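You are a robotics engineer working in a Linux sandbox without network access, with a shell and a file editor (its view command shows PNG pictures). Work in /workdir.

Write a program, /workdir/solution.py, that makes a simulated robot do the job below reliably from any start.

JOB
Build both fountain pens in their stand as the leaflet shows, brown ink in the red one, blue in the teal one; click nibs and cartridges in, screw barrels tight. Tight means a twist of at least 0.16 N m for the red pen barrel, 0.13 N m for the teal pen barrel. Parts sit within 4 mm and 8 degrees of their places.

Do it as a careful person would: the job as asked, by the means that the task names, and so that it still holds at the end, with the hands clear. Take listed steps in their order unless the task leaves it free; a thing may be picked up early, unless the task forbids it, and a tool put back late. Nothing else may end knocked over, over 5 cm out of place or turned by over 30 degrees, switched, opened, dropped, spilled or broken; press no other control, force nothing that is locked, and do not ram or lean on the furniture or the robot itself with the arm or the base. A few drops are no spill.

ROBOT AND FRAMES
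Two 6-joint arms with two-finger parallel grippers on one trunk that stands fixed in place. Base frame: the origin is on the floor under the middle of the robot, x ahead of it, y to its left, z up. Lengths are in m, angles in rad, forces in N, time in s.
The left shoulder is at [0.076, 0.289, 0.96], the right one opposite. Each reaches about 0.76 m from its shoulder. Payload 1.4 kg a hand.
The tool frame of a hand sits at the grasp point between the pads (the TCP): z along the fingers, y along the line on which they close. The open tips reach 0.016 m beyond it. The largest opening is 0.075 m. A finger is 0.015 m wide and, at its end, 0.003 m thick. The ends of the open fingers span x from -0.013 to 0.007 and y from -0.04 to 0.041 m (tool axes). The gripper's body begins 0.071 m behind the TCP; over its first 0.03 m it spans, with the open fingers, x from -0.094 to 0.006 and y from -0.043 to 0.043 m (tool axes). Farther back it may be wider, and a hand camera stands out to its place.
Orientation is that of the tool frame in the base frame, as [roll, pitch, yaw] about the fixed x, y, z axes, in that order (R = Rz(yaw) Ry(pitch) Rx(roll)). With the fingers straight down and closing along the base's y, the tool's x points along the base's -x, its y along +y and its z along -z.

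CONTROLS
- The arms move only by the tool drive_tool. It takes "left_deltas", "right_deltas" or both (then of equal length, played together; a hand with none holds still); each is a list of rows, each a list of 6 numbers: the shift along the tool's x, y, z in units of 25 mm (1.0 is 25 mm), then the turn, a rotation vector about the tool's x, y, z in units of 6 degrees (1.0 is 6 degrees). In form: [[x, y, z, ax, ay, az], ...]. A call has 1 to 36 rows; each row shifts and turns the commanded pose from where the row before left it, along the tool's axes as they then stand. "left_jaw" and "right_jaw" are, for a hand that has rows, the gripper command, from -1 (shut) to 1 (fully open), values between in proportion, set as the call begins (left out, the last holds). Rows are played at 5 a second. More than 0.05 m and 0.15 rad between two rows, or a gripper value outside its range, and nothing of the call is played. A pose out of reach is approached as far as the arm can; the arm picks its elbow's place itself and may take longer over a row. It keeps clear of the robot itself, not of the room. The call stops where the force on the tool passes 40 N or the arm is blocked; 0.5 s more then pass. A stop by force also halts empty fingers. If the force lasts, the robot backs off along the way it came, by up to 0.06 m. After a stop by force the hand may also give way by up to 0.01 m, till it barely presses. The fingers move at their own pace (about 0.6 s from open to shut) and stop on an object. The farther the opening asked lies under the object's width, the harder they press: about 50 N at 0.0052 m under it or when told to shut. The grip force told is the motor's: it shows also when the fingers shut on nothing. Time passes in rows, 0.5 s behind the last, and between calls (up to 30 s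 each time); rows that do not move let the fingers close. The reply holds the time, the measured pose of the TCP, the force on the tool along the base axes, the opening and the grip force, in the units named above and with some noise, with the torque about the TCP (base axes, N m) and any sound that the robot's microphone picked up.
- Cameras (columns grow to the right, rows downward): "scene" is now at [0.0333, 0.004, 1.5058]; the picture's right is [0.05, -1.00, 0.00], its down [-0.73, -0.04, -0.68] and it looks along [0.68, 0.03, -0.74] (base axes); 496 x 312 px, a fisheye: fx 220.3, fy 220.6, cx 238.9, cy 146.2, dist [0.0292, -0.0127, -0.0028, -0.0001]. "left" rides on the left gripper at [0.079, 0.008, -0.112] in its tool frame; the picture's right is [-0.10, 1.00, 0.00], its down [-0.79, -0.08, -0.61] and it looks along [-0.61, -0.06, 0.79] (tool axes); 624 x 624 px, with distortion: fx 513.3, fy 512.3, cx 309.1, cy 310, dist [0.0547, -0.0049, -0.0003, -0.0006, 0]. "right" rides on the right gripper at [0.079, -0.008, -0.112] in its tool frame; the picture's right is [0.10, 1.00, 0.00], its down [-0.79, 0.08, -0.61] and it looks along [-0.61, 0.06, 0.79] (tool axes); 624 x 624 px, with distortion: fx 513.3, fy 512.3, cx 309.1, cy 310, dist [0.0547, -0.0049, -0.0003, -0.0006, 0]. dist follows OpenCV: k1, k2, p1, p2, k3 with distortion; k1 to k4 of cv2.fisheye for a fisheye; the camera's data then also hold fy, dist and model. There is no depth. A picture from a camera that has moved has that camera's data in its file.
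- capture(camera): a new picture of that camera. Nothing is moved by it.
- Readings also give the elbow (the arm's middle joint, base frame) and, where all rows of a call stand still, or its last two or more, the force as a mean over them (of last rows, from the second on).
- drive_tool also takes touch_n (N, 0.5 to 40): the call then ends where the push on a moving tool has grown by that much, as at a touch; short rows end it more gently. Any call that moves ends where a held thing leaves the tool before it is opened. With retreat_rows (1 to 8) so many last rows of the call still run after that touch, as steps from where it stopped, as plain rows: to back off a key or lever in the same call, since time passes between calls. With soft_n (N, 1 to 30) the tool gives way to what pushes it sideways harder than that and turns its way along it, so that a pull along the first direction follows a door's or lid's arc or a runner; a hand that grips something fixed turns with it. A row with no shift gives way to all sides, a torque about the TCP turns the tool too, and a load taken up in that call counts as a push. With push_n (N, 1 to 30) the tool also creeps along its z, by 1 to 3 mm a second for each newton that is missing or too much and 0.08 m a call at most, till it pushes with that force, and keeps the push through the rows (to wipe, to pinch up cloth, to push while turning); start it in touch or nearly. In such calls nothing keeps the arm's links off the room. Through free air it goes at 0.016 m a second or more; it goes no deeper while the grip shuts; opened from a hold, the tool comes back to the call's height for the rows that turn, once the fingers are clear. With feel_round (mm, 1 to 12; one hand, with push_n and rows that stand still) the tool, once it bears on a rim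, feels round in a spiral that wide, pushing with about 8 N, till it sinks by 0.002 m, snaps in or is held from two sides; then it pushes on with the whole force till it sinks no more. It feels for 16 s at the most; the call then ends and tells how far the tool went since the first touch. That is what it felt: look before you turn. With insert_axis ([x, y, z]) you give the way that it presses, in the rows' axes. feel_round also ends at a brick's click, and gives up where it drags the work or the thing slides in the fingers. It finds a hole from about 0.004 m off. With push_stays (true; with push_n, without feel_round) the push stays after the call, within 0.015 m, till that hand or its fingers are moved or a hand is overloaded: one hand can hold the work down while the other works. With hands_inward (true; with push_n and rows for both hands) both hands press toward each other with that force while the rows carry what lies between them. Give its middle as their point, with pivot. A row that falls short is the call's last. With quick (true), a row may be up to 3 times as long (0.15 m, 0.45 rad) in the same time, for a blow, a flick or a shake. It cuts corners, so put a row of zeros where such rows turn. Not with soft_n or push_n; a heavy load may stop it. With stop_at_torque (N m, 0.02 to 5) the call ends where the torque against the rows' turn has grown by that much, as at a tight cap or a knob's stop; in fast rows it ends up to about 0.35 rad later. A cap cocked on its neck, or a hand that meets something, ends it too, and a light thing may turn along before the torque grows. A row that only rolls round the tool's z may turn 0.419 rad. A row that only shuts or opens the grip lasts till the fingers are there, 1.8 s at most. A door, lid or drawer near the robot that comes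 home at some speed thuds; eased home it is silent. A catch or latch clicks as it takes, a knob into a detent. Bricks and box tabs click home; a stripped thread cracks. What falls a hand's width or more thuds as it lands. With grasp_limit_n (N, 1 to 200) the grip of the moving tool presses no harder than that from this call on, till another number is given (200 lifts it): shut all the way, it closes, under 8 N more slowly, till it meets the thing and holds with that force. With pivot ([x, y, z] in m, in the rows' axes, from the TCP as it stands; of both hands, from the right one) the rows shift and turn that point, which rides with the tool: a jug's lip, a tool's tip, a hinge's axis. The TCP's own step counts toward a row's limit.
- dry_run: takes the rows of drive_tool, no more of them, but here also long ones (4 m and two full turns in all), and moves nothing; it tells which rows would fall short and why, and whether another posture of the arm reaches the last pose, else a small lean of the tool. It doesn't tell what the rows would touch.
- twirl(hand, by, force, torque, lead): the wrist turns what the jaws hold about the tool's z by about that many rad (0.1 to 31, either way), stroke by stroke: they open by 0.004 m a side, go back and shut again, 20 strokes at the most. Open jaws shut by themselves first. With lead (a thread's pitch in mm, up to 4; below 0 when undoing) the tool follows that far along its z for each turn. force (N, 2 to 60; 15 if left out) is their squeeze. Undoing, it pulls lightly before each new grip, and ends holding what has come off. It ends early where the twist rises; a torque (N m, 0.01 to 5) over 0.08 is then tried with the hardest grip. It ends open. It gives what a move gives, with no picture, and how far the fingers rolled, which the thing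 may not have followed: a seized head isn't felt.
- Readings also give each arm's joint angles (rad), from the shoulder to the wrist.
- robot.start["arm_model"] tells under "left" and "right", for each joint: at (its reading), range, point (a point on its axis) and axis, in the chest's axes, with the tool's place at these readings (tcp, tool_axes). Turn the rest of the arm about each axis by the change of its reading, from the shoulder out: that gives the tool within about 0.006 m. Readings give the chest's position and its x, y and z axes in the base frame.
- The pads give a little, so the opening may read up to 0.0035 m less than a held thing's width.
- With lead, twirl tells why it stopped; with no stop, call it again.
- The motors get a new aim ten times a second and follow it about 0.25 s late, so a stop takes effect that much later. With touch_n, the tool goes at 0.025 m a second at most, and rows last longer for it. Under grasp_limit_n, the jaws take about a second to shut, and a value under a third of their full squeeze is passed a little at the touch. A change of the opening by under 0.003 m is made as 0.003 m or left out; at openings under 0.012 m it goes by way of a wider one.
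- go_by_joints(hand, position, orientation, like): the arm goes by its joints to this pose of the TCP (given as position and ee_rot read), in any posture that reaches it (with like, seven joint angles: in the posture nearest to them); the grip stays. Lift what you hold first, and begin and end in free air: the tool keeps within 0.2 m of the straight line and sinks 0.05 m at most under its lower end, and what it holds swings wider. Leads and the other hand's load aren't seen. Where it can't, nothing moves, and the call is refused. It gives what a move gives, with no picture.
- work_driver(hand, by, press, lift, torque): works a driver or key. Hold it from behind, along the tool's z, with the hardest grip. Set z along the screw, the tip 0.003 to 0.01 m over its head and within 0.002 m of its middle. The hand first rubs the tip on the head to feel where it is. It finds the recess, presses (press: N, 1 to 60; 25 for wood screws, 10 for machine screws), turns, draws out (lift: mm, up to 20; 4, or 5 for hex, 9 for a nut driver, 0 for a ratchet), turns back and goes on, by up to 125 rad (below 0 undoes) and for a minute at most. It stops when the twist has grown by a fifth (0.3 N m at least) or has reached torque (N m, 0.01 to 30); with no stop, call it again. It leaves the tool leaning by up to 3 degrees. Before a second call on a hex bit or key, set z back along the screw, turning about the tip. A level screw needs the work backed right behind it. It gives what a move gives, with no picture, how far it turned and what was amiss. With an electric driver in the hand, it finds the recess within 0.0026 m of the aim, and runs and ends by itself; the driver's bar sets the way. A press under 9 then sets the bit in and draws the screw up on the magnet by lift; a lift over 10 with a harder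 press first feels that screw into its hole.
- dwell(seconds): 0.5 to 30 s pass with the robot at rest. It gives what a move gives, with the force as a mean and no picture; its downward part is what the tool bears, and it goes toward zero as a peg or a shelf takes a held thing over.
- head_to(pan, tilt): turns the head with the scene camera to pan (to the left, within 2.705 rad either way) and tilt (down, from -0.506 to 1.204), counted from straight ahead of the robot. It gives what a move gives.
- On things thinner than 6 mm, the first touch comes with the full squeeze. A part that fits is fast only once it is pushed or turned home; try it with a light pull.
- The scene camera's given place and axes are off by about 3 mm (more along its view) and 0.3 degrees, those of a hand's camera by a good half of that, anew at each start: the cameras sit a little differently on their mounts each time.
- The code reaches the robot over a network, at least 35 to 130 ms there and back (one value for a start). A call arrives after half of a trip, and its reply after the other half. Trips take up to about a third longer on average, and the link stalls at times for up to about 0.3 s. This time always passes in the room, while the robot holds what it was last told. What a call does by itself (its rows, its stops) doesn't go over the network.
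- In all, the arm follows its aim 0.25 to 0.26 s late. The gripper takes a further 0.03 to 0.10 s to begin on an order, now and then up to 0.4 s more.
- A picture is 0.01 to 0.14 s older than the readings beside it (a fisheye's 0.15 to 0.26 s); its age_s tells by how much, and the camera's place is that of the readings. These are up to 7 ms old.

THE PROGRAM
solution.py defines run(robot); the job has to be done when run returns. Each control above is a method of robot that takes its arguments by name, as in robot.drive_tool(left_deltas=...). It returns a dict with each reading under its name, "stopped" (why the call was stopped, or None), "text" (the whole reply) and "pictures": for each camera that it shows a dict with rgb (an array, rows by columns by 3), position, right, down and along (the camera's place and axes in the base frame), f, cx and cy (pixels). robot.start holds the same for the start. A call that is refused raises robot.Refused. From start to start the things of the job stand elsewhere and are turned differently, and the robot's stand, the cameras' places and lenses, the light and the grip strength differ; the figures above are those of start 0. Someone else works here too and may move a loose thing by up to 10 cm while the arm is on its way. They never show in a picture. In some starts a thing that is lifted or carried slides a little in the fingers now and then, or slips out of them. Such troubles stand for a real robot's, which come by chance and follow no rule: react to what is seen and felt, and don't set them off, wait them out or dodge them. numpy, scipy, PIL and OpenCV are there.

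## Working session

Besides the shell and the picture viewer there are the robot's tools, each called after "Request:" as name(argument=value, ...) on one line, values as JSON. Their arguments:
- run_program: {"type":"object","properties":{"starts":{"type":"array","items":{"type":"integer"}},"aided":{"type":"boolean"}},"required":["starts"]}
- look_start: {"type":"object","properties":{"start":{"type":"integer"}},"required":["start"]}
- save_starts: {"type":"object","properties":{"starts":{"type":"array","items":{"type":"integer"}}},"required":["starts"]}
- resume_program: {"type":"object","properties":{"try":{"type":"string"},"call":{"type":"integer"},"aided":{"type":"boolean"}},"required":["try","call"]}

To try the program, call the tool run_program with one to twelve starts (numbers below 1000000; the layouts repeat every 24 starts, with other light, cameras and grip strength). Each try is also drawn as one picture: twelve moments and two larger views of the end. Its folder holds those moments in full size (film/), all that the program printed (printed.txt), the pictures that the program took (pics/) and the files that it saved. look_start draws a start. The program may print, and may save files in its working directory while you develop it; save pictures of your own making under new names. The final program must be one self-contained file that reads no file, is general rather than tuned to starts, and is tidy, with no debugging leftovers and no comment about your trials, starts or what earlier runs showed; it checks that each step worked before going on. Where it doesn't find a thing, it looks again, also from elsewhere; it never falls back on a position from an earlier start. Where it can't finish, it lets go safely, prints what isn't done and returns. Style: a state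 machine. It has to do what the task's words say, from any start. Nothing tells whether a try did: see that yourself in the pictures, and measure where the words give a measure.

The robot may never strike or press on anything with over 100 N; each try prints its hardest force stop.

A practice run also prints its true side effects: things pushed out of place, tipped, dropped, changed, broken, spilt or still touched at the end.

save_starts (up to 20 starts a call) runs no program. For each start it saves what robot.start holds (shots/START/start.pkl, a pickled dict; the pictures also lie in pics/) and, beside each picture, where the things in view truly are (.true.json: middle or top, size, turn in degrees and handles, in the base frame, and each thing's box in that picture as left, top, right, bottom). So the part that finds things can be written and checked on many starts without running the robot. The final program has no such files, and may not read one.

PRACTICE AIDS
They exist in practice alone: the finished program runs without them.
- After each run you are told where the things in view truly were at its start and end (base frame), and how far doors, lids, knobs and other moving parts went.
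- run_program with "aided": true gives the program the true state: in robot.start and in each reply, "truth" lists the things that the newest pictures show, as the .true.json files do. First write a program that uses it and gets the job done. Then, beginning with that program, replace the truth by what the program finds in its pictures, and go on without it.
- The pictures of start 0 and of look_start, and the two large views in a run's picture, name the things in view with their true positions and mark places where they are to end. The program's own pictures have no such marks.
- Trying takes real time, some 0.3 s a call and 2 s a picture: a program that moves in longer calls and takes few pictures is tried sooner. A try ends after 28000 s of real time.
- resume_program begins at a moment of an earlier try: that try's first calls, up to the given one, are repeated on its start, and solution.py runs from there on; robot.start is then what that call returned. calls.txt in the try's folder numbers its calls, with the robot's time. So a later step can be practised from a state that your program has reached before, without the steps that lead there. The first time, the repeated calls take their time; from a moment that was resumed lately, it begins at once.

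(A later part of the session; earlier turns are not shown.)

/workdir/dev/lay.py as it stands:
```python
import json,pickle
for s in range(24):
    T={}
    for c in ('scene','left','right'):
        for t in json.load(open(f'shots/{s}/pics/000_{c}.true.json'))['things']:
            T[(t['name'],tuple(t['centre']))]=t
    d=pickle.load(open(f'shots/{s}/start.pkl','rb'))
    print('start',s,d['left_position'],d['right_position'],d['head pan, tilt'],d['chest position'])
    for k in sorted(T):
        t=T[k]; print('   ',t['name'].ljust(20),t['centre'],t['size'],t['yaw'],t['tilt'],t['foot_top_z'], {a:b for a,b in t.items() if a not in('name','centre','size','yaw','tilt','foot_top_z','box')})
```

View /workdir/dev/m.png

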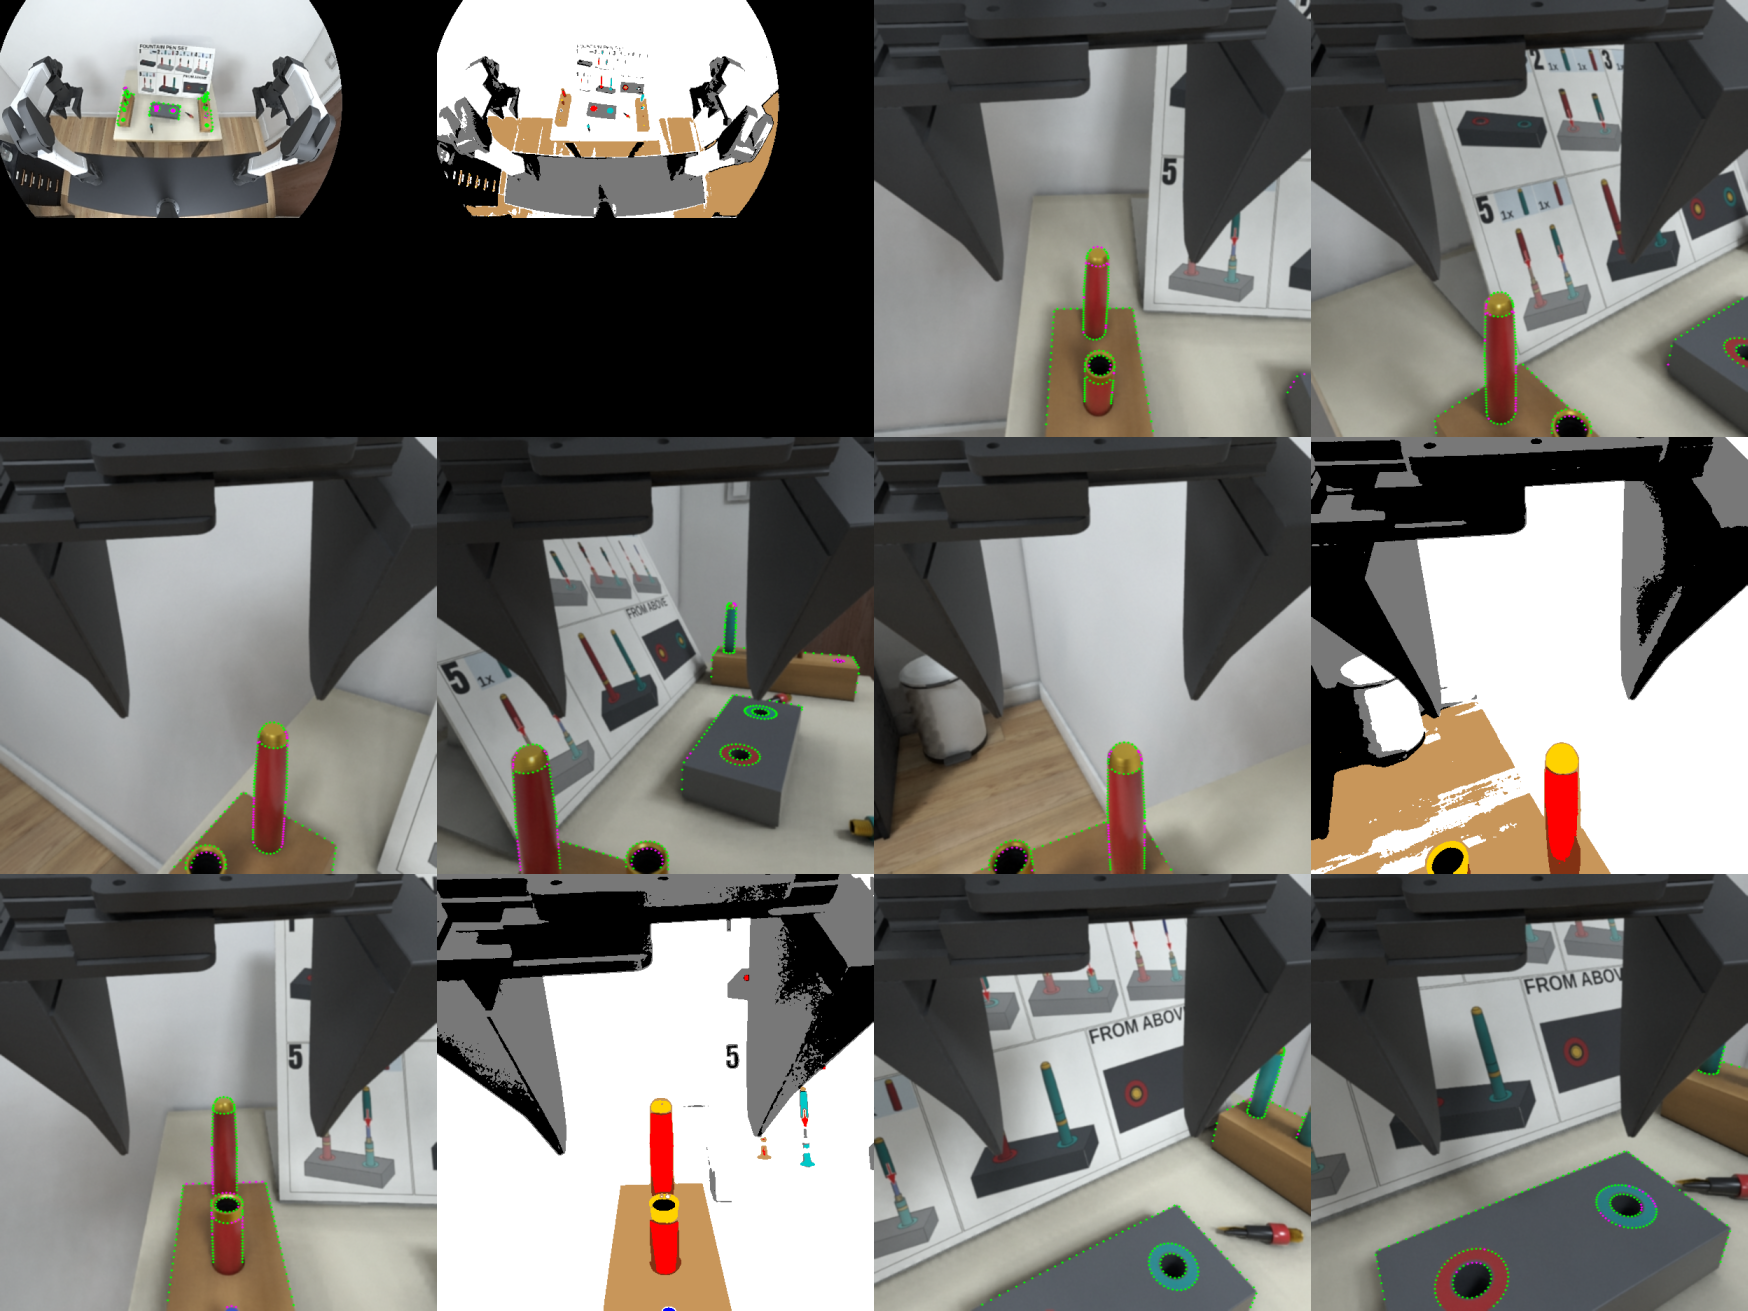

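View /workdir/start0/pics/000_scene.png

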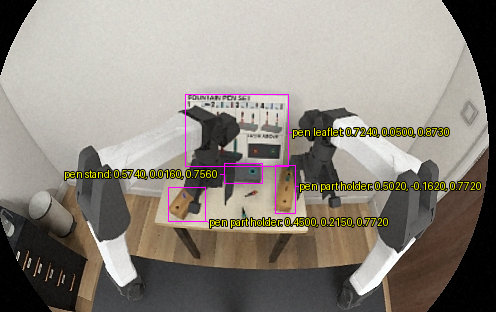

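```bash
cd /workdir/dev; python3 lay.py; cat e2.py e4.py; cat /workdir/shots/21/pics/000_scene.true.json | head -60
```

```text
def main(robot):
    r=robot.start
    cmd={h:pose(r,h) for h in SIDE}
    def go(h,p1,R1,**k):
        nonlocal r
        p1=np.array(p1,float)
        if margin(h,p1,R1)<0.05: print('skip',p1); return False
        r=robot.drive_tool(**{h+'_deltas':rows_to(*cmd[h],p1,R1)+[[0]*6]*3},**k)
        cmd[h]=(p1,R1); robot.note('cmd',h,p1,R1)
        if r['stopped']: print(r['stopped'])
        return True
    for h in SIDE: go(h,[0.28,0.4*SIDE[h],1.0],DOWN)
    robot.head_to(pan=0,tilt=1.0); T=robot.capture(camera='scene')['truth']
    st=np.array([t for t in T if t['name']=='pen stand'][0]['centre'])
    for h in SIDE:
        s=SIDE[h]
        ho=np.array([t for t in T if t['name']=='pen part holder' and t['centre'][1]*s>0][0]['centre'])
        for (dx,dy,z,yaw,tilt,roll) in [(0.03,0,0.92,0,20,0),(0.05,0,0.90,-40,30,0),(0.05,0,0.90,40,30,0),(0.03,-0.02,0.89,-70,35,0),(0.07,0.0,0.89,70,30,0),(0.0,0,0.90,0,35,0)]:
            if go(h,[ho[0]+dx,ho[1]+dy*s,z],orient(rad(yaw*s),rad(tilt),rad(roll))): robot.capture(camera=h)
        for (dx,dy,z,yaw,tilt,roll) in [(0,0,0.92,-35,20,0),(0,0,0.87,-35,30,0),(0,0,0.84,-35,40,0),(0,0,0.87,0,30,0),(0,0,0.88,-60,30,0),(-0.02,0.02,0.9,-35,0,0),(-0.02,0.02,0.9,0,0,0),(-0.02,0.02,0.9,30,0,0),(-0.02,0.02,0.9,-90,0,0),(0.03,0,0.95,-20,10,0),(0,0,0.92,-35,20,0)]:
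            if go(h,[st[0]+dx,st[1]+dy*s,z],orient(rad(yaw*s),rad(tilt),rad(roll))): robot.capture(camera=h)
        p=np.array([0.35,0.25*s,0.95]);R=orient(0,0.3)
        r=robot.go_by_joints(hand=h,position=list(p),orientation=list(Rot.from_matrix(R).as_euler('xyz')))
        print(r['text']); cmd[h]=(p,R); robot.note('cmd',h,p,R)
        print(deg(joints(r,h)-ik(h,p,R)))
        r=robot.dwell(seconds=2); robot.note('cmd',h,p,R)
        go(h,[0.28,0.4*s,1.0],DOWN,**{h+'_jaw':-1}); robot.capture(camera=h)
def main(robot):
    r=robot.start
    cmd={h:pose(r,h) for h in SIDE}
    def go(h,p1,R1,**k):
        nonlocal r
        p1=np.array(p1,float)
        if margin(h,p1,R1)<0.02: print('skip',p1); return False
        r=robot.drive_tool(**{h+'_deltas':rows_to(*cmd[h],p1,R1)+[[0]*6]*3},**k)
        cmd[h]=(p1,R1); robot.note('cmd',h,p1,R1)
        if r['stopped']: print(r['stopped'])
        return True
    for h in SIDE:
        go(h,[0.45,0.3*SIDE[h],1.15],orient(0,rad(60)))
        for j in (1,0.2,-0.4,-0.7,-1):
            go(h,*cmd[h],**{h+'_jaw':j}); robot.capture(camera=h)
    go('left',[0.36,0.10,0.88],DOWN)
    go('right',[0.36,-0.12,1.0],orient(rad(90),rad(60)),right_jaw=1); robot.capture(camera='right')
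    go('right',[0.36,-0.12,1.08],orient(rad(90),rad(60)),right_jaw=1); robot.capture(camera='right')
    go('left',[0.36,0.10,0.88],orient(rad(-90),0)); robot.capture(camera='right')
    go('left',[0.36,0.10,0.88],orient(rad(-90),0),left_jaw=1); robot.capture(camera='right')
    go('right',[0.28,-0.4,1.0],DOWN)
    R=orient(rad(-10),rad(10)); p=np.array([0.385,0.02,0.86]); go('left',p,R,left_jaw=-1)
    p[2]=0.765; go('left',p,R)
    for i in range(12):
        p=p+[0.005,0,0]; go('left',p,R)
        print(r['left_position'],r['left_ft_force'],r['left_torque'],[t['centre'] for t in r['truth'] if t['name']=='pen stand'])
    go('left',p+[-0.04,0,0.0],R);go('left',p+[-0.04,0,0.08],R); robot.capture(camera='left')
{"time_s": 0.0, "things": [{"name": "pen stand", "centre": [0.444, 0.015, 0.756], "size": [0.16, 0.075, 0.032], "yaw": -98.0, "tilt": 0, "foot_top_z": [0.74, 0.772], "box": [191, 102, 234, 125]}, {"name": "teal desk pen cap", "centre": [0.442, -0.204, 0.794], "size": [0.016, 0.016, 0.06], "yaw": -2.0, "tilt": 0, "foot_top_z": [0.764, 0.824]}, {"name": "red nib section", "centre": [0.424, -0.118, 0.748], "size": [0.016, 0.016, 0.062], "yaw": 139.0, "tilt": 90, "foot_top_z": [0.738, 0.757]}, {"name": "brown ink cartridge", "centre": [0.392, -0.203, 0.793], "size": [0.007, 0.007, 0.038], "yaw": -2.0, "tilt": 0, "foot_top_z": [0.774, 0.812]}, {"name": "red pen barrel", "centre": [0.523, 0.227, 0.823], "size": [0.016, 0.016, 0.074], "yaw": -2.0, "tilt": 0, "foot_top_z": [0.786, 0.86], "box": [149, 89, 159, 104]}, {"name": "blue ink cartridge", "centre": [0.423, 0.231, 0.793], "size": [0.007, 0.007, 0.038], "yaw": -2.0, "tilt": 0, "foot_top_z": [0.774, 0.812]}, {"name": "teal pen barrel", "centre": [0.492, -0.206, 0.823], "size": [0.016, 0.016, 0.074], "yaw": -2.0, "tilt":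 0, "foot_top_z": [0.786, 0.86], "box": [265, 77, 271, 92]}, {"name": "pen part holder", "centre": [0.417, -0.203, 0.772], "size": [0.19, 0.06, 0.065], "yaw": -2.0, "tilt": 0, "foot_top_z": [0.74, 0.805], "box": [258, 85, 284, 135]}, {"name": "pen part holder", "centre": [0.448, 0.23, 0.772], "size": [0.19, 0.06, 0.065], "yaw": -2.0, "tilt": 0, "foot_top_z": [0.74, 0.805], "box": [148, 96, 168, 147]}, {"name": "pen leaflet", "centre": [0.647, -0.041, 0.873], "size": [0.42, 0.193, 0.265], "yaw": -96.0, "tilt": 0, "foot_top_z": [0.74, 1.005], "box": [151, 14, 276, 97]}]}Traceback (most recent call last):
  File "/workdir/dev/lay.py", line 5, in <module>
    for t in json.load(open(f'shots/{s}/pics/000_{c}.true.json'))['things']:
                       ~~~~^^^^^^^^^^^^^^^^^^^^^^^^^^^^^^^^^^^^^
FileNotFoundError: [Errno 2] No such file or directory: 'shots/0/pics/000_scene.true.json'
```

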